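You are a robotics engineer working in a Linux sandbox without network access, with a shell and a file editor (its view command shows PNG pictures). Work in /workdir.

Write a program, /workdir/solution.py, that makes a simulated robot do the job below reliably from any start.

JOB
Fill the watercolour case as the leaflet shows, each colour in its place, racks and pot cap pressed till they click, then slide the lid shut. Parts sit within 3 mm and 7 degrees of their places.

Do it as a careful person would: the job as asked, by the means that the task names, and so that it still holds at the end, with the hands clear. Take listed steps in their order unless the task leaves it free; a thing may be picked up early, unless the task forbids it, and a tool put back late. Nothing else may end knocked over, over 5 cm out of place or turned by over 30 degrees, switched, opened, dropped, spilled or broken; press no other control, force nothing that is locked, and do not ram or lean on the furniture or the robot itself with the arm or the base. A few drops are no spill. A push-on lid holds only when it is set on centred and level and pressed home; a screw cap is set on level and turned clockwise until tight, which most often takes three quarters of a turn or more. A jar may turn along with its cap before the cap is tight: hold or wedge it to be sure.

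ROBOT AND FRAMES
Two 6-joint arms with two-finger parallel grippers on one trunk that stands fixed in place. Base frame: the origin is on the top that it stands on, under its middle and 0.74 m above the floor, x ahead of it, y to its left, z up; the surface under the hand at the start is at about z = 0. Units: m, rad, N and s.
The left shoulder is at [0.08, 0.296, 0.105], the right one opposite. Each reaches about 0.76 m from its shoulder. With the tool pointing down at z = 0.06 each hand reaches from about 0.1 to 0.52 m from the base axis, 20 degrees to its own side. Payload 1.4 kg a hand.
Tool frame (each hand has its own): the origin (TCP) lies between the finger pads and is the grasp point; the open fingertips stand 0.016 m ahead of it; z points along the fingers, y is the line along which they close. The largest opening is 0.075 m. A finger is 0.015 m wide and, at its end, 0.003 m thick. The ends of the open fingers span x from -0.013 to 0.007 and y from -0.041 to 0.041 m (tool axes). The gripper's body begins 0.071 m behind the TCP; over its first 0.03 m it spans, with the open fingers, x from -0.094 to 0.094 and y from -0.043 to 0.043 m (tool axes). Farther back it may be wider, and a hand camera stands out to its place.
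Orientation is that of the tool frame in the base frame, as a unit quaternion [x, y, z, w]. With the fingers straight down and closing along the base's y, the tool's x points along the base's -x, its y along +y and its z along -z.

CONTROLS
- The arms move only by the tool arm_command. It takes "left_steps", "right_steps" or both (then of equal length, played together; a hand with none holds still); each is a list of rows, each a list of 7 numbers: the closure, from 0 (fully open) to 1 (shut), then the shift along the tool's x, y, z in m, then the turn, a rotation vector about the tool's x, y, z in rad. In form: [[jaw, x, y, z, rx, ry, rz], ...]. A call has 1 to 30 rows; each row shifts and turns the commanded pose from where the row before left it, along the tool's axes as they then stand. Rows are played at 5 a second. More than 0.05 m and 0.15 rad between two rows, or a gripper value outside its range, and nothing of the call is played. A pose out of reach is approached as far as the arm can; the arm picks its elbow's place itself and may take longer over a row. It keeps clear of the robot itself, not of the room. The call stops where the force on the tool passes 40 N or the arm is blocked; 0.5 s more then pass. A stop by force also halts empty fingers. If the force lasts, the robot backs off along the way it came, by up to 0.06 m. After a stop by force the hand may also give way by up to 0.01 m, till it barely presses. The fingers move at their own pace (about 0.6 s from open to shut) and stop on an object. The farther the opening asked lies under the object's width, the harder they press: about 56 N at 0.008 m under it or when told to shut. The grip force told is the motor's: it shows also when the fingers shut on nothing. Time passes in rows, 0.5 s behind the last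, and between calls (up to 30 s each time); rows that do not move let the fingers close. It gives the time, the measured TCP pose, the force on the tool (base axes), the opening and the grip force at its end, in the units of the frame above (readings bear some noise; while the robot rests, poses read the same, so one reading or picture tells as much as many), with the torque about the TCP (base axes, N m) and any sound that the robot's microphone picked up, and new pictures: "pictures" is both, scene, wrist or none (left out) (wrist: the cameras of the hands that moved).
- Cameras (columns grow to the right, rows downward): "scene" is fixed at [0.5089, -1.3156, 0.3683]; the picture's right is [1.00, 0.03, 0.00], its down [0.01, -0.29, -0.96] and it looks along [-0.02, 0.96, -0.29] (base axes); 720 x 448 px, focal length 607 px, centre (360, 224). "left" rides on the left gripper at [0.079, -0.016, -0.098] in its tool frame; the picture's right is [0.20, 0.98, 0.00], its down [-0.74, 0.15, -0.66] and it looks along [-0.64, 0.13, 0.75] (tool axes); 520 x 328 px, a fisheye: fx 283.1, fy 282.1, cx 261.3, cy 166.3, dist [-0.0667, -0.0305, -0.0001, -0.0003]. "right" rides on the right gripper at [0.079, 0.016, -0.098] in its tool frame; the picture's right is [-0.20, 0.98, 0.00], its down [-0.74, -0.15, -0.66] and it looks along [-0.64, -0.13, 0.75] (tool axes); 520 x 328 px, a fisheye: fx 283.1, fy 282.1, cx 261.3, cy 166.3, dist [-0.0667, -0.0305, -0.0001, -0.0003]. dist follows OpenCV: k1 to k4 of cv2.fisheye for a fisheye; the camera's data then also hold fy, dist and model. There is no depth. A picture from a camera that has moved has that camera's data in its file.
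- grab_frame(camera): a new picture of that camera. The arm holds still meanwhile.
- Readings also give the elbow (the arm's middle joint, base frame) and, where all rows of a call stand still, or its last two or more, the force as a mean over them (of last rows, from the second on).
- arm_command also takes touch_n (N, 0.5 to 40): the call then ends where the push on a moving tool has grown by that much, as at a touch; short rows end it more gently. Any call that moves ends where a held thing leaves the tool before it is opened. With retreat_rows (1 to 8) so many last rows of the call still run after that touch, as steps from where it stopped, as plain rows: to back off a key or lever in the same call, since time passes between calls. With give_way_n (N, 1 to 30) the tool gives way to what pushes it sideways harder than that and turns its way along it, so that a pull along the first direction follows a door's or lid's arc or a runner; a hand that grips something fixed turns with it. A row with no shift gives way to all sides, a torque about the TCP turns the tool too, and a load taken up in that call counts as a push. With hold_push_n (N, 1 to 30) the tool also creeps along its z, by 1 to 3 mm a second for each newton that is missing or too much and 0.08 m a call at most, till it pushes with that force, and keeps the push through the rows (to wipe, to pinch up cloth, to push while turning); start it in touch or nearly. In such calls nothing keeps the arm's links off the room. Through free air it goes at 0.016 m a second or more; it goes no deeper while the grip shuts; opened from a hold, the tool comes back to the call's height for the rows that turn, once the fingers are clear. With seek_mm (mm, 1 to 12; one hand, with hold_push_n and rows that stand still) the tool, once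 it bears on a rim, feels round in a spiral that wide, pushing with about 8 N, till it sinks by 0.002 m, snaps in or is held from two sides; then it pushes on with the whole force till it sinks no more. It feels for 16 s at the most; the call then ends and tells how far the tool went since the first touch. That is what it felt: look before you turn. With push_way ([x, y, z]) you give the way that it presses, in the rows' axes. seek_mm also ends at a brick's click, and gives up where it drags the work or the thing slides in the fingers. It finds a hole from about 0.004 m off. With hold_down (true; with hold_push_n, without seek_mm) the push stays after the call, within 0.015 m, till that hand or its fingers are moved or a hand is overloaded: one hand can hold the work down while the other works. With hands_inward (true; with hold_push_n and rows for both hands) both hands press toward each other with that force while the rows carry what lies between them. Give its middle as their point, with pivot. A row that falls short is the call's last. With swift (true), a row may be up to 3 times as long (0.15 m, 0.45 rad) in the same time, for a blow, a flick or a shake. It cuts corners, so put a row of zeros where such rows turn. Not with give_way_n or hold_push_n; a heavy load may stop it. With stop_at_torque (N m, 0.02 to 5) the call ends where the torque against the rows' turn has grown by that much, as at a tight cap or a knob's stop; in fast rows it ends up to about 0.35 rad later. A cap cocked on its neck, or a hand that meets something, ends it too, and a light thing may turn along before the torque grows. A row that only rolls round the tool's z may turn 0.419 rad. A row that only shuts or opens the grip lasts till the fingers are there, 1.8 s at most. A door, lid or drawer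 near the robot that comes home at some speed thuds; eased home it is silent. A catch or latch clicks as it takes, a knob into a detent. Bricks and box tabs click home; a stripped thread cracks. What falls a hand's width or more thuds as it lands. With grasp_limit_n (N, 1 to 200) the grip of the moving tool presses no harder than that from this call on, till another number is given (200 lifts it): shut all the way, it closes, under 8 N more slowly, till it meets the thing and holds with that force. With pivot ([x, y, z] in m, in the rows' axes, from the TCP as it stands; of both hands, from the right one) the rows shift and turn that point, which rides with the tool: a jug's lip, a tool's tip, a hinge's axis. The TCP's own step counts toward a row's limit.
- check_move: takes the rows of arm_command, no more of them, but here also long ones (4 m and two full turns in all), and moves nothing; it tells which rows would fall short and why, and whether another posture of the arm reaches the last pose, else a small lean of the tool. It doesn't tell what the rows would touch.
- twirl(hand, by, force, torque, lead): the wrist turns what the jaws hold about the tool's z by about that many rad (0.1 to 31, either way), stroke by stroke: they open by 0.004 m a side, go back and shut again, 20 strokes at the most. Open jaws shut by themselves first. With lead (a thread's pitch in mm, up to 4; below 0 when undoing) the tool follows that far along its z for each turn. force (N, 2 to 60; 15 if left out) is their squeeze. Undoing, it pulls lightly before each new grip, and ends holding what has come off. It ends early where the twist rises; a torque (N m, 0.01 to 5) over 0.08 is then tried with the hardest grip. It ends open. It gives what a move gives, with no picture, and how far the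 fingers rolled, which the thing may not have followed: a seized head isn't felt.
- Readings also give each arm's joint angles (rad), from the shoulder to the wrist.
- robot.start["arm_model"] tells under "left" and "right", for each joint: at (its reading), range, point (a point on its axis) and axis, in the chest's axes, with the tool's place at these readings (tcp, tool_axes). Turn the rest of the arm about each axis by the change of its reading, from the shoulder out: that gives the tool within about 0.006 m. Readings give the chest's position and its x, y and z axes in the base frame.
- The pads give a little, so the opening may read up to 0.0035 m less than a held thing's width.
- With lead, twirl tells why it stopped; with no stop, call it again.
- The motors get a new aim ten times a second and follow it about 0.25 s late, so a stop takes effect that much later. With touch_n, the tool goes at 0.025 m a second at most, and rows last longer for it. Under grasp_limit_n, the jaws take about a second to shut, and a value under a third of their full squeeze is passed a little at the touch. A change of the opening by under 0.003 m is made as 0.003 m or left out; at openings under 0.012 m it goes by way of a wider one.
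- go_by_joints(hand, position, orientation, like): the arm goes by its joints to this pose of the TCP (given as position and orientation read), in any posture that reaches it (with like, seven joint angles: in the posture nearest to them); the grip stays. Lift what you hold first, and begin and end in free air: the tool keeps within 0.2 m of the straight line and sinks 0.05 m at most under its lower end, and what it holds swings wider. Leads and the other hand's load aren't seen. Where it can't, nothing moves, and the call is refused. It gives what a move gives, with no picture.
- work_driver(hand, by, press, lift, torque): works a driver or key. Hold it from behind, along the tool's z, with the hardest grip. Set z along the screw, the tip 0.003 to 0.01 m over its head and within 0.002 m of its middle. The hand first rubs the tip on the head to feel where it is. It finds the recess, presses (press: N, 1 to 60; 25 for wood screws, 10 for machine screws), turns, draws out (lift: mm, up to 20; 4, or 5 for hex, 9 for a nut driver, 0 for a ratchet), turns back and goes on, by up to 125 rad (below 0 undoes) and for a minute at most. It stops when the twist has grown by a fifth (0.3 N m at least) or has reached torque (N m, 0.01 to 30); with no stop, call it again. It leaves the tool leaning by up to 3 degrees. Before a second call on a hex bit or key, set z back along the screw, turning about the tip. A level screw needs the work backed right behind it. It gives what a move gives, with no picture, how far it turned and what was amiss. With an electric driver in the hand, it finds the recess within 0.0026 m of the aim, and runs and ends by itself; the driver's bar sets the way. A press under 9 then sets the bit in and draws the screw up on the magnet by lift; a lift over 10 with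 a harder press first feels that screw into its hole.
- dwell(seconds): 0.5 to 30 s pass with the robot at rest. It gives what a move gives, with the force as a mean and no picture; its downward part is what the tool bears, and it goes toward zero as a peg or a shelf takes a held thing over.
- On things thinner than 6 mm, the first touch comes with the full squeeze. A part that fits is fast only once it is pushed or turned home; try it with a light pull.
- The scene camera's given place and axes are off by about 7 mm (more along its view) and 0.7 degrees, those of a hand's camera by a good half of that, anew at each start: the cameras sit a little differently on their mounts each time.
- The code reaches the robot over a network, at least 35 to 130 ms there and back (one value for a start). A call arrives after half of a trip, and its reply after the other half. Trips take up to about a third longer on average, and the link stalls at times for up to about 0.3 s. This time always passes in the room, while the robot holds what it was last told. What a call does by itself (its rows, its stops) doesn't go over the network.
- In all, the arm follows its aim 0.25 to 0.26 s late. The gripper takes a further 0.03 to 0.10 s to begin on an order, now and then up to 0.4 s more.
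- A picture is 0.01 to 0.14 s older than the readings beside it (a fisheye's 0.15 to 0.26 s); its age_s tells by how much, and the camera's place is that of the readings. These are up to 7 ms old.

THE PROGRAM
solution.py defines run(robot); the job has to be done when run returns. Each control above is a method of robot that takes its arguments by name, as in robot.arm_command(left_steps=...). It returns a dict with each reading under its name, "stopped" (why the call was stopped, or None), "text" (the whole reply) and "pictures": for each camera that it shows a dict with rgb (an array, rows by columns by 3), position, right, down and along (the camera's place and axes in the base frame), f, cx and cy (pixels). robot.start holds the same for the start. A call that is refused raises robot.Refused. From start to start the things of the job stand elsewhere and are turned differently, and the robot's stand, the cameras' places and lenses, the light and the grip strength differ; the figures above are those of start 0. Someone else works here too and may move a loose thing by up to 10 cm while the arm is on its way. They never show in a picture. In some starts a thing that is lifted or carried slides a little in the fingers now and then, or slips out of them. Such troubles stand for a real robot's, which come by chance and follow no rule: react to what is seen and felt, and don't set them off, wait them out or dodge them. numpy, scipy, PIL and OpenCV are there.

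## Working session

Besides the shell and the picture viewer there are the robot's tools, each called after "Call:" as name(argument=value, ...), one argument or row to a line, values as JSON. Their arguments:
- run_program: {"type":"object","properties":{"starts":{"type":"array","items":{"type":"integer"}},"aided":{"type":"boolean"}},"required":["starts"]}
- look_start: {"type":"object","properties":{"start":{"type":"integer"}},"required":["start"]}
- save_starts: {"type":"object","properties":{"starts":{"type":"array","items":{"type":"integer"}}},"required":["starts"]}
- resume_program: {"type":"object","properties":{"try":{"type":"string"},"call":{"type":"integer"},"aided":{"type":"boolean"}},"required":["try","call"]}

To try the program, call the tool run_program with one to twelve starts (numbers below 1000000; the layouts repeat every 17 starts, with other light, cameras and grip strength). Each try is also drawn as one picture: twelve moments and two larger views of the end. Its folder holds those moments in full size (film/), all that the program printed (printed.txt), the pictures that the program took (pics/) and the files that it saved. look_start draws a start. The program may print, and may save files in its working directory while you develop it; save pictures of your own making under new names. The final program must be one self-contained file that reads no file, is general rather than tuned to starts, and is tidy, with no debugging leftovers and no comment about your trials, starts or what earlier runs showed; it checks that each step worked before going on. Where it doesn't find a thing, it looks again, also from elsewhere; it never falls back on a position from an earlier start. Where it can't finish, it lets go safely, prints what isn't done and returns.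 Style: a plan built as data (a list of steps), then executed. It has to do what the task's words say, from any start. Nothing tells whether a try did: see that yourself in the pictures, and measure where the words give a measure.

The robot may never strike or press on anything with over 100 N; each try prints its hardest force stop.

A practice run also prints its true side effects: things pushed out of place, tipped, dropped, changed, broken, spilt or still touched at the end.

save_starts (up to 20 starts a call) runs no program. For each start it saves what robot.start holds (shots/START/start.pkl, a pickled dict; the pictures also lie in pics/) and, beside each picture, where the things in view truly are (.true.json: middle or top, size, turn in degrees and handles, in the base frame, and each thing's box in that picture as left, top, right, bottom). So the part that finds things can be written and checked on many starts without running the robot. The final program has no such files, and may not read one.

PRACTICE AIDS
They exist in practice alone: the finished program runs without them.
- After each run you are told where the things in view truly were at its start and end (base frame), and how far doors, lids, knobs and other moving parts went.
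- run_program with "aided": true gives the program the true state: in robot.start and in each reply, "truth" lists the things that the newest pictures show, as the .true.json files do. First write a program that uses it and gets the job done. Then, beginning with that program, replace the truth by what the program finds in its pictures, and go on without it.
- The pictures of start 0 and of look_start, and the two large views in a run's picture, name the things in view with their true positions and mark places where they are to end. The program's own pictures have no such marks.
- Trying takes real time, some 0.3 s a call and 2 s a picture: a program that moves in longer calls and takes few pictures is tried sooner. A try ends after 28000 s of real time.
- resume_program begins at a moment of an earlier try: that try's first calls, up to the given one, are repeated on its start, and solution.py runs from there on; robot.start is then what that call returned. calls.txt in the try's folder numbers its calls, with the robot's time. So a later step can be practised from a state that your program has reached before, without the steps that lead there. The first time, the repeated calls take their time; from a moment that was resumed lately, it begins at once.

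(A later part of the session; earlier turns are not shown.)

View /workdir/runs/054_start32/film.png

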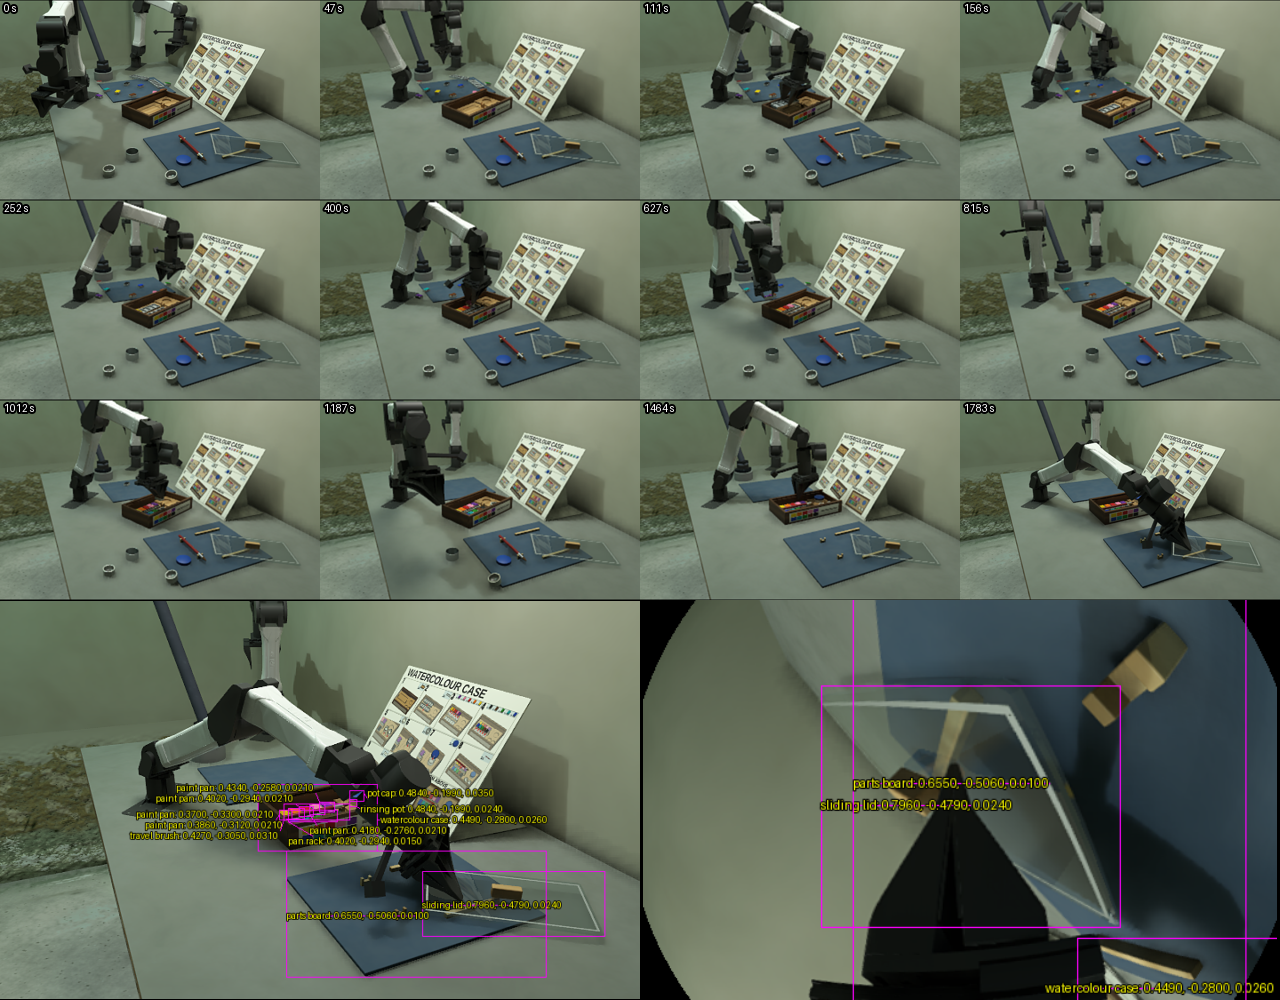

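```bash
cd /workdir && cat nt.sh; cat > nn.sh <<'E'
#!/bin/bash
# nn.sh RUN from to : notes without the chatter
./nt.sh $1 $2 $3 | grep -v "relocate\|find_box\|EXC\|stops so far: [0-9]*\(, the hardest at 40 N\)\?$" | sed 's/stops so far: [0-9]*\(, the hardest at 40 N\)\? | //; s/; the commanded pose is now the measured one//; s/approached as far as the arm can: //' | cut -c1-${W:-150}
E
chmod +x nn.sh; N=$(grep "STEP fetch the lid s18" runs/054_start32/notes.txt | cut -d' ' -f1); ./nn.sh 054_start32 $N 962 | head -44
```

```text
#!/bin/bash
# nt.sh RUN_start from to [filter]
awk -v a=$2 -v b=$3 '$1+0>=a && $1+0<=b' runs/$1/notes.txt | grep -v "EXC $" | grep "${4:-.}" | cut -c1-${W:-150}
801 case 0.80 n 455 [0.4 -1.0 0.1 | -0.0 0.1 -0.1]
801 case 0.73 n 459 [-1.7 -2.7 0.6 | -0.3 0.3 -0.0]
801 SITS brush 0.56 [-0.7 1.5 2.1 | -0.0 -0.2 -0.1] T(7.7 -0.1 0.0 y0 t11)
801 STEP fetch the lid s18 839s
801 case goal 0.0 [-133.6 -149.0 0.0 | 0.0 0.0 0.9]
801 == slide case right 6
804 case 0.79 n 334 [-0.3 0.5 0.1 | 0.1 0.4 0.0]
805 miss [-0.5 1.0 -0.6 | -0.1 -0.0 -0.0]
806 gap 10.1 53.7 [-1.   0.1 -0.5]
807 slid [18.8 18.1 -0.5 | 3.9 -3.8 3.3] [-3.6 -2.7 -3.3]
811 case 0.77 n 323 [-1.0 -1.8 -0.3 | 0.0 -0.0 0.2]
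811 case goal 0.3 [-109.9 -126.3 0.0 | 0.0 0.0 4.4]
811 == drag board gain 2.3 [-0.  0.  6.] [-96.   0.   0.] tilt 36
817   >> stopped in row 30 (right hand): the arm was blocked (hand on something outside)
817 TROUBLE fetch the lid the right arm was held up: stopped in row 30 (right hand): the arm was blocked (hand on something outside); the commanded po
834 search 7 views; found [('lid', np.float64(0.87))] 18
834 STEP fetch the lid None
834 case goal 0.3 [-109.9 -126.3 0.0 | 0.0 0.0 4.4]
834 == drag board gain 2.3 [-0.  0.  6.] [-96.   0.   0.] tilt 36
841   >> stopped in row 11 (right hand): the arm was blocked (hand on something outside)
841 TROUBLE fetch the lid the right arm was held up: stopped in row 11 (right hand): the arm was blocked (hand on something outside); the commanded po
858 search 7 views; found [('lid', np.float64(0.88))] 18
858 STEP fetch the lid None
858 case goal 0.2 [-109.9 -126.3 0.0 | 0.0 0.0 4.4]
858 == drag board gain 2.3 [ 0. -0.  6.] [-96.   0.   0.] tilt 30
865   >> stopped in row 10 (right hand): the arm was blocked (hand on something outside)
865 TROUBLE fetch the lid the right arm was held up: stopped in row 10 (right hand): the arm was blocked (hand on something outside); the commanded po
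884 search 8 views; found [('lid', np.float64(0.86))] 18
884 STEP fetch the lid None
884 == drag lid gain 0.4 [-36.2 -26.7   3.6] [-36.   0.   0.] tilt 56
887 spot lid None ['0.93'] [-1.6 -1.3 0.8 | -0.5 -0.2 -0.1] tilt 6
890   >> stopped in row 23 (right hand): the arm was blocked (hand on something outside)
890 TROUBLE fetch the lid the right arm was held up: stopped in row 23 (right hand): the arm was blocked (hand on something outside); the commanded po
905 search 6 views; found [('lid', np.float64(0.88))] 18
905 STEP fetch the lid None
905 == drag lid gain 0.4 [-36.2 -26.8   3.6] [-36.   0.   0.] tilt 58
909 spot lid None ['0.91'] [-0.2 -0.9 2.1 | -0.4 -1.0 0.5] tilt 5
912   >> stopped in row 23 (right hand): the arm was blocked (hand on something outside)
912 TROUBLE fetch the lid the right arm was held up: stopped in row 23 (right hand): the arm was blocked (hand on something outside); the commanded po
927 search 6 views; found [('lid', np.float64(0.85))] 18
927 STEP fetch the lid None
927 == drag lid gain 0.4 [-72.3 -53.5   3.6] [-48.   0.   0.] tilt 50
930 spot lid None ['0.70'] [3.3 1.4 -2.4 | 0.6 -1.1 0.0] tilt 5
933 touch [0.7 -0.1 -1.7 | 0.0 -0.7 -0.2] [-0.3  0.8  7.3]
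```

```bash
cd /workdir && cat > t85.py <<'E'
# t85.py RUN from to: per call: rows, tcp, force, aim-motor
from dl import *
run,a,b=sys.argv[1],int(sys.argv[2]),int(sys.argv[3]);L=pickle.load(open(rundir(run)+'/log.pkl','rb'));w=loadck(run,'s1');lags={l['call']:l for l in L['lags']}
for c,n,kw,r in L['log']:
    if a<=c<=b and n!='grab_frame':
        for arm in w.arms:
            m=arm.motor.copy();arm.read(r)
            if np.abs(m-arm.motor).max()>.003 and c>a or arm.name==kw.get('hand'):
                l=lags.get(c)
                print(c,n[:3],arm.name[0],'pad',np.round(apply(arm.tool,PAD)/MM).astype(int),'t%d'%(tilt_of(arm.tool@DOWN)/DEG),'F',np.round(arm.force).astype(int),'g%.1f'%(arm.gap/MM),'' if l is None else 'lag %s want %s'%(np.round((l['aim']-l['motor'])*100).astype(int),np.round(apply(forward(arm.root,l['path'][-1]),PAD)/MM).astype(int)),(r['stopped'] or '')[:40])
E
python3 t85.py 054_start32 811 818; python3 t85.py 054_start32 886 890;  python3 t85.py 054_start32 930 940; ./nn.sh 054_start32 780 800
```

```text
812 go_ l pad [-74 517 179] t16 F [-1  0  1] g74.9  
812 go_ r pad [ 393 -236   94] t5 F [-1  2 -2] g23.8  
813 arm r pad [ 644 -492   65] t35 F [-6  1 -1] g0.0 lag [ 0  2 -1 -2 -2  2] want [ 644 -492   64] 
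815 arm r pad [ 655 -504   17] t35 F [-7  1  0] g0.0 lag [-1  3 -2 -2  2  1] want [ 654 -506   14] 
816 arm r pad [ 658 -504   13] t36 F [2 1 9] g0.0  
817 arm r pad [ 658 -505   14] t36 F [0 0 2] g0.0  stopped in row 30 (right hand): the arm 
818 go_ r pad [ 658 -506   15] t36 F [0 1 0] g0.0  
888 arm r pad [ 776 -502   34] t56 F [-8  2  0] g0.0 lag [ 0  3 -2  2  1 -1] want [ 775 -501   27] 
889 arm r pad [ 774 -501   23] t55 F [ 1 -1  5] g0.0  
890 arm r pad [ 776 -502   26] t56 F [1 0 1] g0.0  stopped in row 23 (right hand): the arm 
931 arm l pad [-74 517 179] t16 F [0 0 0] g74.9 lag [-1  4 -4  3 -1 -1] want [748  57  26] 
931 arm r pad [ 745 -548   31] t50 F [-5  2  0] g0.0 lag [-1  4 -4  3 -1 -1] want [ 748 -543   26] 
932 arm r pad [ 747 -548   23] t50 F [2 0 5] g0.0  
933 arm r pad [ 747 -548   22] t50 F [0 1 7] g0.0 lag [ 0  9 -1 14  1 -2] want [ 748 -543   22] 
934 arm r pad [ 692 -546   21] t48 F [ 7 -2  7] g0.0 lag [-2  4  4 15  2  0] want [ 700 -543   22] 
935 arm r pad [ 693 -546   24] t49 F [ 3 -1 -1] g0.0  
936 arm r pad [ 670 -539   78] t50 F [ 6 -2  0] g0.0 lag [ 1 -3  0  3 -2 -1] want [ 672 -538   74] 
939 arm r pad [ 668 -538   80] t49 F [ 1 -1 -2] g7.9 lag [ 0 -4 -2  1 -1 -1] want [ 670 -539   81] 
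940 arm r pad [ 577 -376  181] t27 F [ 1 -1 -2] g7.9 lag [ 0 -2 -3  2  1 -2] want [ 577 -378  176] 
781 spot brush None ['0.79', '0.79'] [0.3 0.9 -0.1 | -0.4 -0.0 -0.5] tilt 30
782 feel: seen 0.0 felt [2.8 2.8] [-0.9 -0.9  4.6]
783 spot brush None ['0.48'] [-4.0 2.1 -0.1 | 0.9 0.8 -0.0] tilt 30
783 miss [-9.6 1.2 7.9 | -1.2 -2.1 -0.6]
784 miss [-1.9 -0.5 1.2 | -0.1 -0.3 -0.2]
785 miss [-0.7 -0.5 0.4 | -0.1 -0.1 -0.0]
786 gap 7.2 39.1 [ 0.1 -0.1  0.9]
790 held ['0.67', '0.69', '0.69'] 21 [-0.8 0.6 0.3 | 0.0 -0.2 0.1] gap 7.6
790 case 0.78 n 488 [1.9 0.3 0.2 | -0.0 -0.0 0.1]
792 case 0.81 n 439 [-0.9 1.3 0.3 | 0.3 0.2 0.1]
793 lay [-957.2 1324.7 3222.7 | -54.9 66.9 179.1] T(8.6 0.2 0.0 y0 t16) [ 1.2 -0.1  5.2]
```

```bash
cd /workdir
for s in 23 28 29 31; do echo "== $s"; grep -h "colour\|TROUBLE.*\(, not\|not found\)\|search" runs/054_start$s/notes.txt | sed 's/np.float64//g; s/  colour//' | cut -c1-110 | awk '{printf "%s; ", $0} END {print ""}' | cut -c1-2600; done
```

```text
== 23
131 search 6 views; found [('yellow', (0.69))] 18; 134  yellow 2.4 [18.2 16.8 10.6]; 149  yellow 2.2 [15.8 14.5  9.5]; 152  yellow 27.9 [11.5 10.6  3.2]; 182  orange 0.6 [16.  11.1  6.3]; 205 search 7 views; found [] 18; 214  orange 5.0 [15.4 10.5  5.1]; 217  orange 3.9 [15.5 10.6  5.3]; 240 search 7 views; found [] 18; 249  orange 4.8 [15.3 10.4  5.1]; 252  orange 4.0 [15.5 10.5  5.3]; 273 search 6 views; found [] 18; 282  orange 4.4 [15.4 10.5  5.2]; 285  orange 17.6 [10.9  7.6  3.9]; 309  red 1.8 [13.3  8.2  7.9]; 334  pink 0.7 [15.8 11.7 13.5]; 359 search 7 views; found [] 18; 368  pink 1.6 [14.8 10.9 12.8]; 371  red 6.2 [11.   8.3  9. ]; 371 TROUBLE pink pan the pan is red, not pink t5 462s; 385 search 6 views; found [('pink', (0.6))] 18; 388  red 5.9 [11.2  8.4  9.1]; 388 TROUBLE pink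 pan the pan is red, not pink t6 475s; 402 search 6 views; found [('pink', (0.54))] 18; 405  pink 1.1 [15.1 11.2 13.1]; 419  pink 0.3 [16.  12.1 14. ]; 422  red 6.2 [11.4  8.5  9.3]; 422 TROUBLE pink pan the pan is red, not pink t7 505s; 432 search 4 views; found [('pink', (0.6))] 18; 435  red 6.4 [11.5  8.6  9.4]; 435 TROUBLE pink pan the pan is red, not pink t8 515s; 447 search 5 views; found [('pink', (0.57))] 18; 450  pink 0.7 [15.5 11.6 13.6]; 464  pink 12.1 [11.5  8.6  9.5]; 467  pink 3.3 [14.1 10.5 11.8]; 491  purple 3.0 [ 9.5  6.9 11.4]; 512 search 6 views; found [('brown', (0.76)), ('teal', (0.67)), ('purple', (0.65))] 18; 515  purple 3.4 [ 9.1  7.3 10.2]; 545  blue 3.8 [ 7.6  8.4 11.4]; 568  teal 0.7 [ 6.8 13.3 13.9]; 589 search 6 views; found [] 18; 598  teal 0.6 [ 6.9 13.5 14.1]; 601  teal 3.3 [ 7.2 11.2 11.2]; 625  green 0.7 [ 7.9 12.3  7.4]; 668 search 6 views; found [] 18; 685 search 6 views; found [] 18; 688  green 9.6 [10.6 10.8  9.9]; 708 search 6 views; found [] 18; 711  black 7.3 [11.2 11.6 11.8]; 711 TROUBLE green pan the pan is black, not green t14 771s; 725 search 6 views; found [] 18; 767 search 20 views; found [('lid', (0.91)), ('brush', (0.79)), ('cap', (0.69)), ('well', (0.88)), ('well', (0; 777 search 3 views; found [] 18; 794 search 7 views; found [('brown', (0.74))] 18; 
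== 28
131  yellow 2.1 [16.7 15.3  6.2]; 154  orange 0.2 [17.5 12.1  7.3]; 177  red 0.2 [15.6  8.2  8.5]; 221  pink 2.3 [14.8 11.1 12.4]; 273 search 6 views; found [] 18; 282  pink 4.8 [14.4 10.8 11.7]; 285  pink 0.5 [16.9 12.6 14.3]; 336 search 7 views; found [] 18; 345  pink 0.5 [16.9 12.6 14.3]; 348  pink 0.4 [17.  12.7 14.5]; 371  purple 0.4 [11.5  9.1 13.7]; 420 search 6 views; found [] 18; 429  purple 0.1 [11.7  9.  13.2]; 432  purple 0.2 [11.2  8.9 12.6]; 456  blue 0.2 [ 7.5  9.3 14.9]; 479  teal 3.0 [ 6.  13.4 13.9]; 495 search 6 views; found [('teal', (0.78)), ('black', (0.68))] 18; 498  teal 4.8 [ 7.5 10.7 10.7]; 535  green 2.6 [ 7.3 10.6  6.9]; 558  brown 0.2 [12.   9.7  8.2]; 581  black 4.0 [6.9 7.  6.6]; 604  black 0.6 [8.4 8.4 8.1]; 623 search 6 views; found [] 18; 643 search 7 views; found [] 18; 646  brown 6.8 [14.5 12.9 11.7]; 646 TROUBLE black pan the pan is brown, not black t6 706s; 662 search 7 views; found [] 18; 703 search 20 views; found [('lid', (0.9)), ('brush', (0.68)), ('cap', (0.63)), ('well', (0.62)), ('well', (0.; 703 TROUBLE black pan the black pan was not found t7 756s; 717 search 6 views; found [] 18; 756 search 19 views; found [('lid', (0.91)), ('brush', (0.69)), ('cap', (0.61)), ('well', (0.67)), ('well', (0; 756 TROUBLE black pan the black pan was not found t8 818s; 770 search 6 views; found [] 18; 809 search 19 views; found [('lid', (0.87)), ('brush', (0.73)), ('cap', (0.65)), ('well', (0.68)), ('well', (0; 809 TROUBLE black pan the black pan was not found t9 881s; 821 search 5 views; found [('cap', (0.59))] 18; 861 search 20 views; found [('lid', (0.92)), ('brush', (0.73)), ('cap', (0.58)), ('well', (0.68)), ('well', (0; 861 TROUBLE black pan the black pan was not found t10 944s; 
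== 29
120  yellow 2.3 [14.4 13.7  8.9]; 123  yellow 1.6 [15.8 14.6  9.3]; 172 search 6 views; found [('well', (0.74))] 18; 181  yellow 5.1 [15.3 14.1  5.4]; 184  yellow 23.2 [12.4 11.4  3.5]; 209  orange 0.6 [17.2 11.9  6.5]; 225  orange 4.6 [13.3  9.6  6.8]; 228  orange 3.4 [13.5  9.7  6.7]; 267 search 7 views; found [('purple', (0.66)), ('red', (0.6)), ('teal', (0.56)), ('black', (0.55))] 18; 270  red 0.3 [13.4  8.1  8.2]; 292 search 7 views; found [('purple', (0.64)), ('red', (0.69)), ('black', (0.55))] 18; 295  red 19.0 [10.6  4.9  4.6]; 318  red 6.1 [12.   5.8  6.2]; 338 search 7 views; found [('well', (0.76))] 18; 341  red 1.2 [13.8  7.2  7.7]; 390 search 6 views; found [('well', (0.76))] 18; 399  red 0.8 [14.5  7.4  7.9]; 402  red 16.8 [9.9 4.9 4.8]; 432  pink 4.2 [13.8 10.4 11.5]; 462  black 2.5 [10.3  9.8  9.9]; 462 TROUBLE pink pan the pan is black, not pink t5 559s; 476 search 6 views; found [] 18; 517 search 20 views; found [('lid', (0.92)), ('brush', (0.73)), ('cap', (0.77)), ('well', (0.8)), ('well', (0.; 517 TROUBLE pink pan the pink pan was not found t6 606s; 525 search 3 views; found [] 17; 568 search 20 views; found [('lid', (0.91)), ('brush', (0.7)), ('cap', (0.69)), ('well', (0.85)), ('well', (0.; 568 TROUBLE pink pan the pink pan was not found t7 659s; 582 search 6 views; found [('teal', (0.69)), ('brown', (0.69)), ('green', (0.68)), ('purple', (0.64)), ('blue'; 621 search 19 views; found [('lid', (0.9)), ('brush', (0.73)), ('cap', (0.76)), ('well', (0.8)), ('well', (0.7; 621 TROUBLE pink pan the pink pan was not found t8 717s; 631 search 4 views; found [] 17; 671 search 19 views; found [('lid', (0.91)), ('brush', (0.74)), ('cap', (0.76)), ('well', (0.78)), ('well', (0; 671 TROUBLE pink pan the pink pan was not found t9 775s; 683 search 5 views; found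 [('pan', (0.55))] 18; 708 search 7 views; found [('well', (0.8))] 17; 748 search 19 views; found [('lid', (0.9)), ('brush', (0.7)), ('cap', (0.76)), ('well', (0.81)), ('well', (0.7; 748 TROUBLE pink pan the pink pan was not found t11 887s; 
== 31
131  yellow 0.2 [17.2 15.7  7.4]; 155  orange 2.5 [16.7 11.9  8.3]; 181  red 1.1 [13.7  7.1  7.3]; 204  pink 0.2 [17.  12.7 14.5]; 218  pink 0.3 [17.1 12.7 14.5]; 221  pink 0.0 [17.3 12.9 15. ]; 246  purple 1.2 [10.3  7.7 12.4]; 271  blue 8.3 [11.7 12.2 14.1]; 274  blue 11.6 [12.1 12.3 12.9]; 307  black 0.5 [9.4 9.4 9.3]; 307 TROUBLE blue pan the pan is black, not blue t0 364s; 321 search 6 views; found [('brown', (0.81)), ('blue', (0.79)), ('teal', (0.74))] 18; 324  blue 1.3 [ 6.9  8.4 13.3]; 348  teal 2.7 [ 6.  13.4 14.1]; 362 search 5 views; found [('brown', (0.8)), ('teal', (0.72))] 18; 365  teal 9.1 [ 5.1 10.2 10.3]; 388  green 0.1 [ 8.8 13.1  8.6]; 411  brown 0.6 [10.6  8.6  7.3]; 434  black 0.7 [8.3 8.4 8.1]; 448  black 1.0 [7.7 7.9 7.7]; 451  black 1.8 [7.3 7.2 7.4]; 474  black 1.7 [8.1 7.9 8.4]; 492 search 7 views; found [] 18; 495  black 3.1 [6.8 6.8 6.8]; 545 search 6 views; found [] 18; 565 search 7 views; found [('pan', (0.85))] 18; 580 search 6 views; found [('pan', (0.82))] 18; 594 search 6 views; found [('pan', (0.82))] 18; 608 search 6 views; found [('pan', (0.84))] 18; 
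```

```bash
cd /workdir && cat > t86.py <<'E'
from dl import *
run,ck,k=sys.argv[1],sys.argv[2],int(sys.argv[3]);w=loadck(run,ck);room=w.room;step=PLAN[k]
part=[p for p in room.parts if p.kind is step.kind and p.seat is None and p.colour in (step.colour,None)]
for p in part:
    print(p.colour,np.round(p.middle/MM),np.round(p.T[2,:3],2),'leaflet',np.round(apply(inv(room.leaflet),p.middle)/MM),'case',np.round(apply(inv(room.case.T),p.middle)/MM),'long axis az',int(heading(p.T[:3,1])/DEG))
    for arm in w.hands:
        c,_=grasp_costs(room,arm,p,p.T,room.boxes([p]),True);G=GRASPS[p.kind.name];ok=np.flatnonzero(np.isfinite(c))
        print(' ',arm.name,'r %.2f az %d'%(norm(p.middle[:2]-arm.root[:2]),heading(p.middle-arm.root)/DEG),len(ok),[(int(G[i].width/MM),int(np.arctan2(-G[i].T[0,2]-G[i].T[1,2],-G[i].T[2,2])/DEG),round(float(c[i]),1)) for i in ok[:14]])
    t=time.time();m=first_move(room,w.hands,p,room.case.T@step.T if p.colour else None,w.hands);print('  move',m and (m.arm.name,round(m.cost,1),m.last,np.round(m.end[2,:3],1)),'%.1fs'%(time.time()-t))
E
python3 t86.py 054_start30 t0 8; python3 t86.py 054_start31 t6 12; python3 t86.py 054_start23 t15 10; W=120 ./nn.sh 054_start23 622 712 | grep -v "held\|case"
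```

```text
None [481. 281.  10.] [-1.   -0.01 -0.03] leaflet [-62. 154.  10.] case [-322.  -57.   10.] long axis az -178
  left r 0.42 az -2 23 [(30, -120, 1.0), (30, -112, 0.6), (30, -105, 0.3), (30, -97, 0.2), (30, -90, 0.1), (30, -82, 0.2), (30, -75, 0.3), (30, -67, 0.5), (30, -60, 0.8), (30, -52, 1.2), (30, 44, 1.8), (30, 37, 3.2), (30, 52, 1.2), (30, 45, 2.0)]
  right r 0.72 az 54 0 []
  move None 2.8s
None [533. 519.  10.] [-1.    0.01  0.02] leaflet [ -8. 391.  10.] case [-468. -252.   10.] long axis az 99
  left r 0.52 az 24 5 [(30, -135, 1.1), (30, -127, 0.8), (30, -120, 0.5), (30, -112, 0.3), (30, -105, 0.6)]
  right r 0.95 az 59 0 []
  move None 2.9s
None [ 205. -128.    7.] [ 0. -0. -1.] leaflet [-334.  144.    7.] case [-94.  93.   7.] long axis az 120
  right r 0.23 az 49 4 [(20, -165, 0.7), (20, -157, 0.6), (20, -150, 0.8), (20, -142, 1.3)]
  move None 1.1s
None [ 824. -503.   20.] [ 0.04  0.51 -0.86] leaflet [ -71. -402.   20.] case [-292.  283.   20.] long axis az 113
  right r 0.79 az -14 0 []
  move None 0.0s
625 spot pan green ['0.71', '0.71'] [1.2 3.5 0.3 | 1.5 -1.3 -0.8] tilt 3
625   colour green 0.7 [ 7.9 12.3  7.4]
626 feel: seen -0.7 felt [2.4 2.4] [-1.1 -0.2  9.8]
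627 spot pan green ['0.51'] [0.0 1.2 -0.1 | 0.5 -0.9 0.8] tilt 2
627 miss [-0.4 -2.1 4.9 | 0.6 0.9 0.7]
628 miss [-1.5 -0.7 1.6 | -0.1 -0.5 0.3]
629 miss [-1.5 -0.2 -2.4 | -0.2 -0.4 -0.2]
630 miss [-0.3 -0.8 -1.3 | 0.2 -0.3 0.2]
631 gap 28.6 57.3 [-0.5 -0.9 -1.2]
635 ways 6 4.7
640 OFF [1.1 -0.2 1.3 | -0.0 0.3 -0.0] [ 2.8 -0.4  2.4] T(-0.7 0.6 1.0 y0 t0)
647 SITS green 0.77 [0.2 -0.6 3.0 | 1.1 -0.2 -0.9] T(-0.7 0.6 0.0 y0 t0)
647 == green pan right True cost 2.9 r 0.46 tilt 30>30 w 30 c 0.6
650 spot pan green ['0.55'] [-2.2 -0.7 -0.9 | 0.1 -0.2 2.5] tilt 1
651 feel: seen -5.0 felt [-7.6  0.4] [-2.7 -2.6 12.6]
652 spot pan green ['0.43'] [-2.9 -1.5 -0.0 | 0.2 -0.0 -1.2] tilt 1
652 miss [3.5 0.9 2.4 | -0.5 0.0 -1.5]
653 miss [-0.7 0.1 -0.7 | 0.0 -0.0 -0.0]
654 gap 35.9 57.2 [ 0.8 -2.1 -1.6]
654 TROUBLE green pan the pan was not gripped t11 713s
668 search 6 views; found [] 18
668 STEP green pan None
668 == green pan right True cost 4.8 r 0.45 tilt 30>30 w 30 c 0.6
671 spot pan green ['0.40'] [-15.9 -7.5 5.1 | -0.0 0.2 -0.6] tilt 1
671 TROUBLE green pan the pan is not where it was t12 730s
685 search 6 views; found [] 18
685 STEP green pan None
685 == green pan right True cost 6.2 r 0.45 tilt 30>30 w 30 c 0.6
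688 spot pan green ['0.44'] [-13.7 -6.5 -1.4 | 0.0 0.1 -1.3] tilt 1
688   colour green 9.6 [10.6 10.8  9.9]
689 feel: seen -9.1 felt [0.3 0.3] [-4.2 -1.2 15. ]
691 spot pan green ['0.47'] [-3.0 0.9 0.4 | -0.1 0.3 2.6] tilt 1
691 miss [-1.5 -3.3 1.3 | 1.6 -0.5 2.1]
692 miss [1.6 -0.5 0.7 | 0.2 0.2 -0.0]
693 gap 36.9 56.5 [ 2.1 -0.2  0.4]
693 TROUBLE green pan the pan was not gripped t13 752s
708 search 6 views; found [] 18
708 STEP green pan None
708 == green pan right True cost 6.4 r 0.44 tilt 15>15 w 30 c 0.6
711 spot pan green ['0.44'] [-12.5 2.3 9.1 | -0.1 -0.3 5.6] tilt 1
711   colour black 7.3 [11.2 11.6 11.8]
711 TROUBLE green pan the pan is black, not green t14 771s
```

```bash
cd /workdir && cat > t87.py <<'E'
import glob,re,sys,numpy as np
rows=[]
for f in sorted(sum([glob.glob('runs/%s*/notes.txt'%a) for a in sys.argv[1:]],[])):
    last=None
    for l in open(f):
        if ' OFF ' in l: last=l
        m=re.match(r'(\d+) SITS (\w+) ([\d.]+) \[(.*?) \| (.*?)\].*?T\((\S+) (\S+) (\S+) y(\S+) t(\d+)',l)
        if m: rows.append((f[5:-10],int(m[1]),m[2],float(m[3]),*map(float,m[4].split()),*map(float,m[5].split()),*map(float,m.groups()[5:]),last))
P=[r for r in rows if r[2] not in('rack','well','pot','cap','brush')]
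good=[r for r in P if r[12]<1.5 and r[14]<3]
print(len(P),len(good),'z',np.percentile([r[6] for r in good],[0,5,50,95,100]),'xy',np.percentile([np.hypot(r[4],r[5]) for r in good],[50,95,100]))
for r in rows:
    if r in P and (r not in good or r[6]>2.2 or np.hypot(r[4],r[5])>2.2) or r not in P and r[2]!='rack': print(r[0][4:],*r[1:15], r[15][r[15].index('OFF'):].strip()[:90] if r in P else '')
print([(r[0][9:],r[6],r[12]) for r in rows if r[2]=='rack'])
E
python3 t87.py 054; grep -h PRESSED runs/054*/notes.txt | cut -d' ' -f3- | tr '\n' ' '; python3 t77.py 054 | tail -12 | cut -c1-200
```

```text
92 92 z [-1.    -0.6    0.75   2.545  9.7  ] xy [0.50495098 1.37324086 3.73363094]
start23 647 green 0.77 0.2 -0.6 3.0 1.1 -0.2 -0.9 -0.7 0.6 0.0 0.0 0.0 OFF [1.1 -0.2 1.3 | -0.0 0.3 -0.0] [ 2.8 -0.4  2.4] T(-0.7 0.6 1.0 y0 t0)
start25 469 well 0.95 -0.6 0.2 -0.8 -0.0 0.0 -0.0 -0.2 0.6 0.1 61.0 0.0 
start25 490 well 0.46 -0.2 1.0 0.8 1.6 -11.3 -0.4 0.8 1.8 7.1 -78.0 41.0 
start25 511 pot 0.84 0.7 -0.4 -0.8 0.0 -0.3 -0.0 -0.3 -0.5 -0.4 14.0 0.0 
start25 565 brush 0.68 -1.7 0.9 2.7 -3.2 -4.7 1.6 0.3 -1.7 0.0 0.0 4.0 
start25 591 brush 0.42 0.6 1.9 8.1 -0.3 12.8 -4.2 -0.2 0.3 0.0 1.0 10.0 
start25 672 brush 0.69 -1.5 0.4 1.8 2.1 -0.8 0.3 -0.2 0.3 0.0 0.0 132.0 
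start28 452 purple 0.51 -0.1 0.7 2.5 0.4 -1.3 1.0 -0.7 -0.3 0.0 0.0 0.0 OFF [-0.3 0.6 3.3 | 0.5 -0.2 -0.8] [-0.6 -0.6  9.5] T(-0.7 -0.3 4.0 y0 t2)
start28 601 black 0.47 2.9 1.5 6.8 1.6 -2.6 0.0 -0.1 -0.7 0.0 0.0 0.0 OFF [-0.8 0.1 1.9 | -0.5 1.4 -0.3] [ 1.4 -0.7  5.2] T(0.3 0.2 2.0 y0 t3)
start29 315 red 0.81 -0.4 0.3 2.6 -1.5 -3.3 -0.5 -0.5 0.1 1.0 0.0 0.0 OFF [-1.0 0.6 3.9 | -0.2 0.9 -0.1] [ 2.1 -0.3  4. ] T(-1.3 0.8 4.0 y1 t1)
start29 459 pink 0.42 0.2 -0.7 4.0 -0.9 5.3 1.9 -1.4 -0.3 1.0 0.0 0.0 OFF [-0.4 -0.8 4.4 | -0.0 0.8 0.5] [1.2 1.6 6.7] T(-1.4 -0.3 4.0 y0 t0)
start31 471 black 0.57 -3.7 0.5 9.7 -1.4 12.1 -0.9 -0.1 0.7 0.0 1.0 0.0 OFF [0.6 0.5 0.7 | -0.8 1.2 0.2] [-2.2  0.5  0.3] T(-0.1 0.7 0.0 y1 t0)
start32 635 well 0.93 -0.1 0.4 -0.4 -0.0 -0.1 0.0 -0.4 0.6 0.1 -40.0 0.0 
start32 696 well 0.92 -0.1 0.6 -1.0 -0.0 -0.6 0.0 0.6 0.9 0.1 75.0 0.0 
start32 733 pot 0.81 0.5 -0.3 -0.1 -0.1 -0.4 0.0 1.1 -0.8 -0.4 42.0 0.0 
start32 801 brush 0.56 -0.7 1.5 2.1 -0.0 -0.2 -0.1 7.7 -0.1 0.0 0.0 11.0 
start33 677 well 0.91 -0.9 -0.2 -1.1 -0.7 0.7 -0.0 -1.4 -0.9 0.1 -89.0 0.0 
[('19', 0.2, 0.0), ('25', 0.5, 0.0), ('27', 0.2, -5.0), ('27', 0.5, 0.0), ('28', 1.3, 0.0), ('33', 0.6, -5.0), ('33', 0.7, 0.0)]
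T(-0.3 0.0 -1.0 y0 t0) T(-0.3 0.0 -1.0 y0 t0)     T(2.3 -350.3 -5.0 y-73 t0) T(-0.8 -0.9 -1.0 y0 t0)  T(365.8 323.9 -5.0 y-81 t0) T(-0.6 -0.6 -1.0 y0 t0)            T(337.7 161.0 -5.0 y-85 t0) T(-0.3 -0.1 -1.0 y-1 t0) first true z -9 2.5 10 kin [1.1 1.1 2.3 3.4 3.6] pic [0.9 1.4 3.6 6.1 6.9] touch [-0.3  0.7  2.6  3.7  5.2]
first true z 2.5 5.5 2 kin [3.9 4.  4.1 4.3 4.3] pic [4.4 4.7 6.1 7.5 7.8] touch [3.  3.1 3.6 4.1 4.2]Traceback (most recent call last):
  File "/workdir/t77.py", line 17, in <module>
    m=(R[:,0]==f)&(R[:,6]>a)&(R[:,6]<=b);print('first' if f else 'later','true z',a,b,m.sum(),'kin',np.percentile(R[m,2],(0,10,50,90,100)),'pic',np.percentile(R[m,3],(0,10,50,90,100)),'touch',np.percentile(R[m,1],(0,10,50,90,100)))
                                                                                                    ~~~~~~~~~~~~~^^^^^^^^^^^^^^^^^^^^^^^^^
    return _quantile_unchecked(
        a, q, axis, out, overwrite_input, method, keepdims, weights)
    return _ureduce(a,
                    func=_quantile_ureduce_func,
    ...<5 lines>...
                    overwrite_input=overwrite_input,
                    method=method)
    r = func(a, **kwargs)
    result = _quantile(arr,
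                       quantiles=q,
    ...<2 lines>...
                       out=out,
                       weights=wgt)
    slices_having_nans = np.isnan(arr[-1, ...])
                                  ~~~^^^^^^^^^
IndexError: index -1 is out of bounds for axis 0 with size 0
```

```bash
cd /workdir && cat > t88.py <<'E'
# collect SITS events -> sits.pkl
from dl import *
import re
lib.note=lambda *a:None
out=[]
for run in sorted(sum([glob.glob('runs/%s*'%a) for a in sys.argv[1:]],[])):
    V,_=views_of(run);k=None;cur=None
    for l in open(run+'/notes.txt'):
        m=re.match(r'\d+ STEP (.*) (s\d+ \d+s|None)',l)
        if m: k=[s.name for s in PLAN].index(m[1])
        m=re.match(r'(\d+) SITS (\w+) ([\d.]+) \[(.*?) \|',l)
        if m:
            t=re.search(r'T\((\S+) (\S+) (\S+) y(\S+) t(\d+)',l);c=int(m[1]);cs=[x for x in V if x<=c][-2:]
            w=loadck(run,'s%d'%k);w.room.put_case(V[cs[0]].e['case'])
            part=w.part_for(PLAN[k]) if any(p.kind is PLAN[k].kind and p.seat is None and p.colour in (PLAN[k].colour,None) for p in w.room.parts) else None
            if part: part.T=w.room.case.T@PLAN[k].T
            try: views=w.aligned([V[x] for x in cs])
            except Trouble: continue
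            for v in views: v._tone=None
            out.append(dict(run=run[5:],call=c,k=k,views=views,case=w.room.case.T,truth=t and np.array(t.groups(),float),old=(float(m[3]),m[4])))
pickle.dump(out,open('sits.pkl','wb'));print(len(out))
E
python3 t88.py 053 054; cat > t89.py <<'E'
from dl import *
S=pickle.load(open('sits.pkl','rb'));ims=[]
for a in sys.argv[1:]:
    e=[e for e in S if e['run'][9:]+':%d'%e['call']==a][0];st=PLAN[e['k']];T=e['case']@st.T
    for v in e['views']:
        im=canvas(v,3,.7);overlay(im,v,st.kind.upper_wire,T,3,(0,255,0));im=crop(im,v,apply(T,st.kind.middle),42,3).copy();cv2.putText(im,a,(4,16),0,.5,(0,255,255),2);ims.append(im)
sheet(ims,4)
E
python3 t89.py 23:647 28:452 28:601 29:315 29:459 31:471 25:490 32:801
```

```text
209
```

View /workdir/pics/a.png

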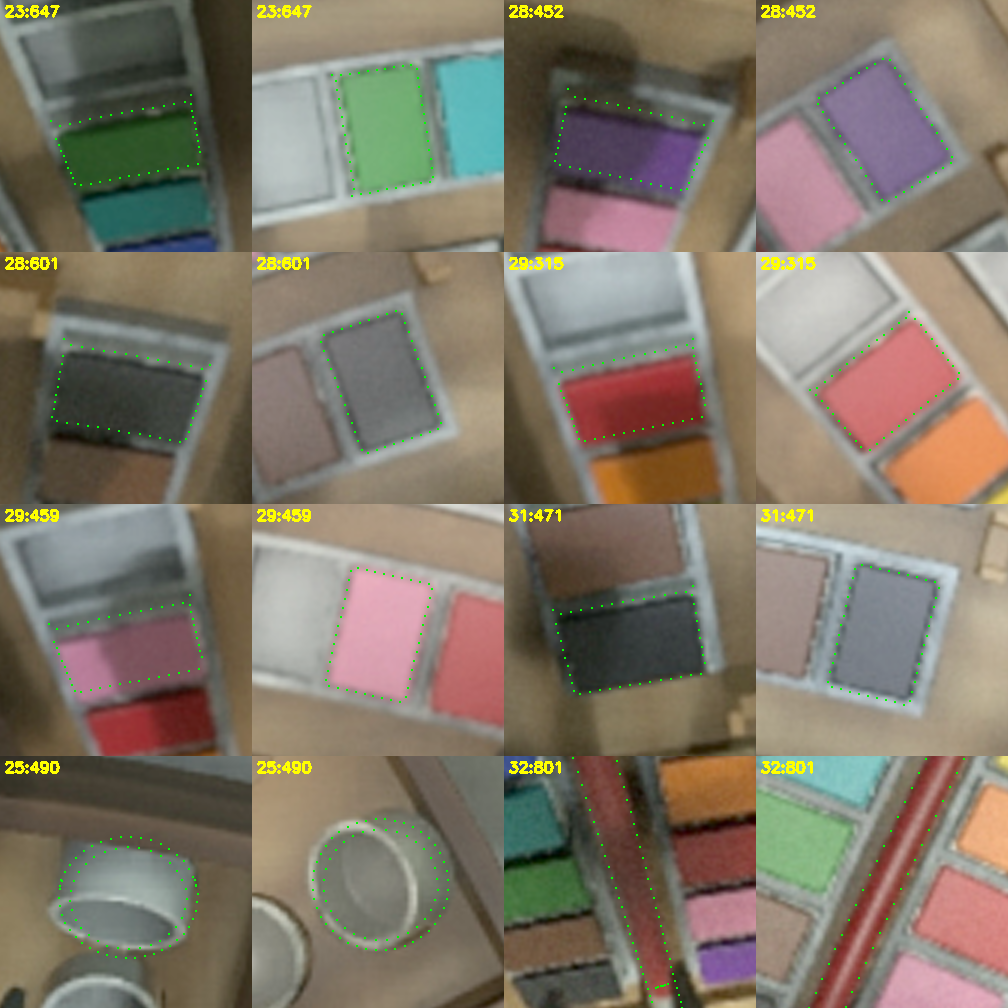

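```bash
cd /workdir && cat > t90.py <<'E'
from dl import *
S=pickle.load(open('sits.pkl','rb'))
def judge(kind,case,wanted,views):
    hidden=lambda p,eye:behind(apply(inv(case),p),apply(inv(case),eye),CASE_WALLS[:4])
    top=apply(wanted,kind.middle+kind.half*UP);rows=[];sc=[]
    for v in views:
        f=fit(v,kind.upper_wire,wanted,(0.003,0.003,0.0002,0.005,0.005,0.03),(10,7,4,3,2),paint_at(v,kind,wanted),hidden=hidden)
        if f.count<12: continue
        ray=top-v.eye;rows.append((np.c_[np.eye(2),-ray[:2]/ray[2]],(f.T-wanted)[:2,3],f.score))
    if not rows: return 0,0,0,0,0
    A=np.vstack([r[0]*r[2] for r in rows]+[np.diag([.3,.3,.1])]);b=np.r_[(*[r[1]*r[2] for r in rows],0,0,0)]
    x=np.linalg.lstsq(A,b,rcond=None)[0]/MM
    return np.mean([r[2] for r in rows]),min(r[2] for r in rows),norm(x[:2]),x[2],max(norm(r[1]) for r in rows)/MM
if __name__=='__main__':
  R={}
  for e in S:
    st=PLAN[e['k']];k=st.kind;T=e['case']@st.T;t=e['truth']
    ok=t is None or (t[2]<2.1 and t[4]<5 and norm(t[:2])<3 or k in(BRUSH_KIND,RACK_KIND,CAP_KIND))
    R.setdefault((k.name,'ok' if ok else 'BAD'),[]).append(judge(k,e['case'],T,e['views'])+(e['run'][4:]+':%d'%e['call'],))
    if k is PAN_KIND and ok:
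        for n,D in (('high',shift(z=-.007)),('tiltx',inv(shift(y=-.015)@rot_x(.24)@shift(y=.015))),('tilty',inv(shift(x=.01)@rot_y(.35)@shift(x=-.01)))):
            R.setdefault((k.name,n),[]).append(judge(k,e['case'],T@D,e['views'])+('',))
    if k in (WELL_KIND,POT_KIND) and ok:
        R.setdefault((k.name,'tilt'),[]).append(judge(k,e['case'],T@inv(shift(x=.016)@rot_y(.19)@shift(x=-.016)),e['views'])+('',))
        R.setdefault((k.name,'high'),[]).append(judge(k,e['case'],T@shift(.003,0,-.006),e['views'])+('',))
  for key,r in sorted(R.items()):
    a=np.array([x[:5] for x in r]);print(key,len(r),*['%s %s'%(n,np.round(np.percentile(a[:,i],(0,5,50,95,100)),2 if i<2 else 1).tolist()) for i,n in ((0,'sc'),(2,'xy'),(3,'z'),(4,'max'))])
  pickle.dump(R,open('R.pkl','wb'))
E
python3 t90.py
```

```text
('brush', 'ok') 7 sc [0.36, 0.4, 0.53, 0.58, 0.58] xy [1.0, 1.0, 2.0, 3.3, 3.7] z [0.5, 0.8, 2.2, 5.2, 6.3] max [2.1, 2.3, 3.0, 4.5, 5.1]
('cap', 'ok') 5 sc [0.52, 0.52, 0.53, 0.56, 0.57] xy [0.5, 0.6, 0.9, 1.1, 1.1] z [-1.1, -1.0, -0.8, 1.5, 1.7] max [1.0, 1.1, 1.5, 2.1, 2.2]
('pan', 'high') 146 sc [0.24, 0.4, 0.64, 0.76, 0.81] xy [0.0, 0.2, 0.6, 1.6, 3.1] z [-6.2, 0.7, 7.0, 8.4, 9.1] max [1.4, 1.7, 4.1, 6.6, 11.5]
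('pan', 'ok') 146 sc [0.35, 0.48, 0.73, 0.84, 0.9] xy [0.1, 0.1, 0.4, 0.9, 2.4] z [-3.6, -0.0, 1.1, 2.3, 3.0] max [0.2, 0.4, 1.0, 2.9, 5.8]
('pan', 'tiltx') 146 sc [0.28, 0.4, 0.63, 0.73, 0.79] xy [0.6, 1.3, 2.1, 3.0, 3.5] z [-0.2, 2.7, 4.3, 5.7, 7.5] max [1.2, 2.4, 4.0, 6.7, 8.9]
('pan', 'tilty') 146 sc [0.32, 0.4, 0.57, 0.67, 0.73] xy [0.6, 1.4, 3.0, 3.7, 4.3] z [-3.8, 0.2, 4.2, 7.2, 10.4] max [0.8, 2.3, 5.3, 7.3, 10.6]
('pot', 'BAD') 1 sc [0.63, 0.63, 0.63, 0.63, 0.63] xy [0.7, 0.7, 0.7, 0.7, 0.7] z [-3.1, -3.1, -3.1, -3.1, -3.1] max [2.6, 2.6, 2.6, 2.6, 2.6]
('pot', 'high') 4 sc [0.61, 0.62, 0.68, 0.76, 0.77] xy [1.9, 2.0, 2.4, 2.7, 2.8] z [-6.7, -6.3, -0.6, 4.6, 5.0] max [3.0, 3.0, 3.1, 3.7, 3.8]
('pot', 'ok') 4 sc [0.71, 0.71, 0.73, 0.79, 0.8] xy [0.2, 0.2, 0.3, 0.8, 0.9] z [-1.1, -1.1, -0.6, 0.1, 0.2] max [0.5, 0.5, 0.9, 1.2, 1.2]
('pot', 'tilt') 4 sc [0.58, 0.59, 0.67, 0.7, 0.7] xy [1.8, 1.9, 2.7, 3.2, 3.3] z [-4.9, -3.8, 3.5, 5.0, 5.1] max [2.4, 2.6, 3.6, 3.9, 3.9]
('rack', 'ok') 34 sc [0.81, 0.82, 0.86, 0.9, 0.91] xy [0.1, 0.1, 0.3, 0.5, 0.6] z [-1.0, -0.8, 0.5, 1.2, 1.3] max [0.2, 0.3, 0.5, 0.8, 0.9]
('well', 'BAD') 1 sc [0.38, 0.38, 0.38, 0.38, 0.38] xy [0.8, 0.8, 0.8, 0.8, 0.8] z [-2.3, -2.3, -2.3, -2.3, -2.3] max [1.8, 1.8, 1.8, 1.8, 1.8]
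('well', 'high') 11 sc [0.68, 0.73, 0.82, 0.86, 0.87] xy [2.1, 2.4, 3.1, 3.7, 3.7] z [3.8, 4.1, 4.7, 5.2, 5.4] max [2.3, 2.4, 3.9, 5.9, 6.0]
('well', 'ok') 11 sc [0.87, 0.88, 0.91, 0.93, 0.94] xy [0.4, 0.4, 0.7, 0.9, 0.9] z [-1.1, -1.1, -0.4, 0.1, 0.2] max [0.6, 0.6, 0.8, 1.1, 1.1]
('well', 'tilt') 11 sc [0.65, 0.66, 0.75, 0.81, 0.82] xy [1.8, 1.9, 2.2, 3.0, 3.2] z [-0.7, -0.1, 3.4, 4.2, 4.3] max [2.2, 2.2, 3.7, 4.8, 5.1]
```

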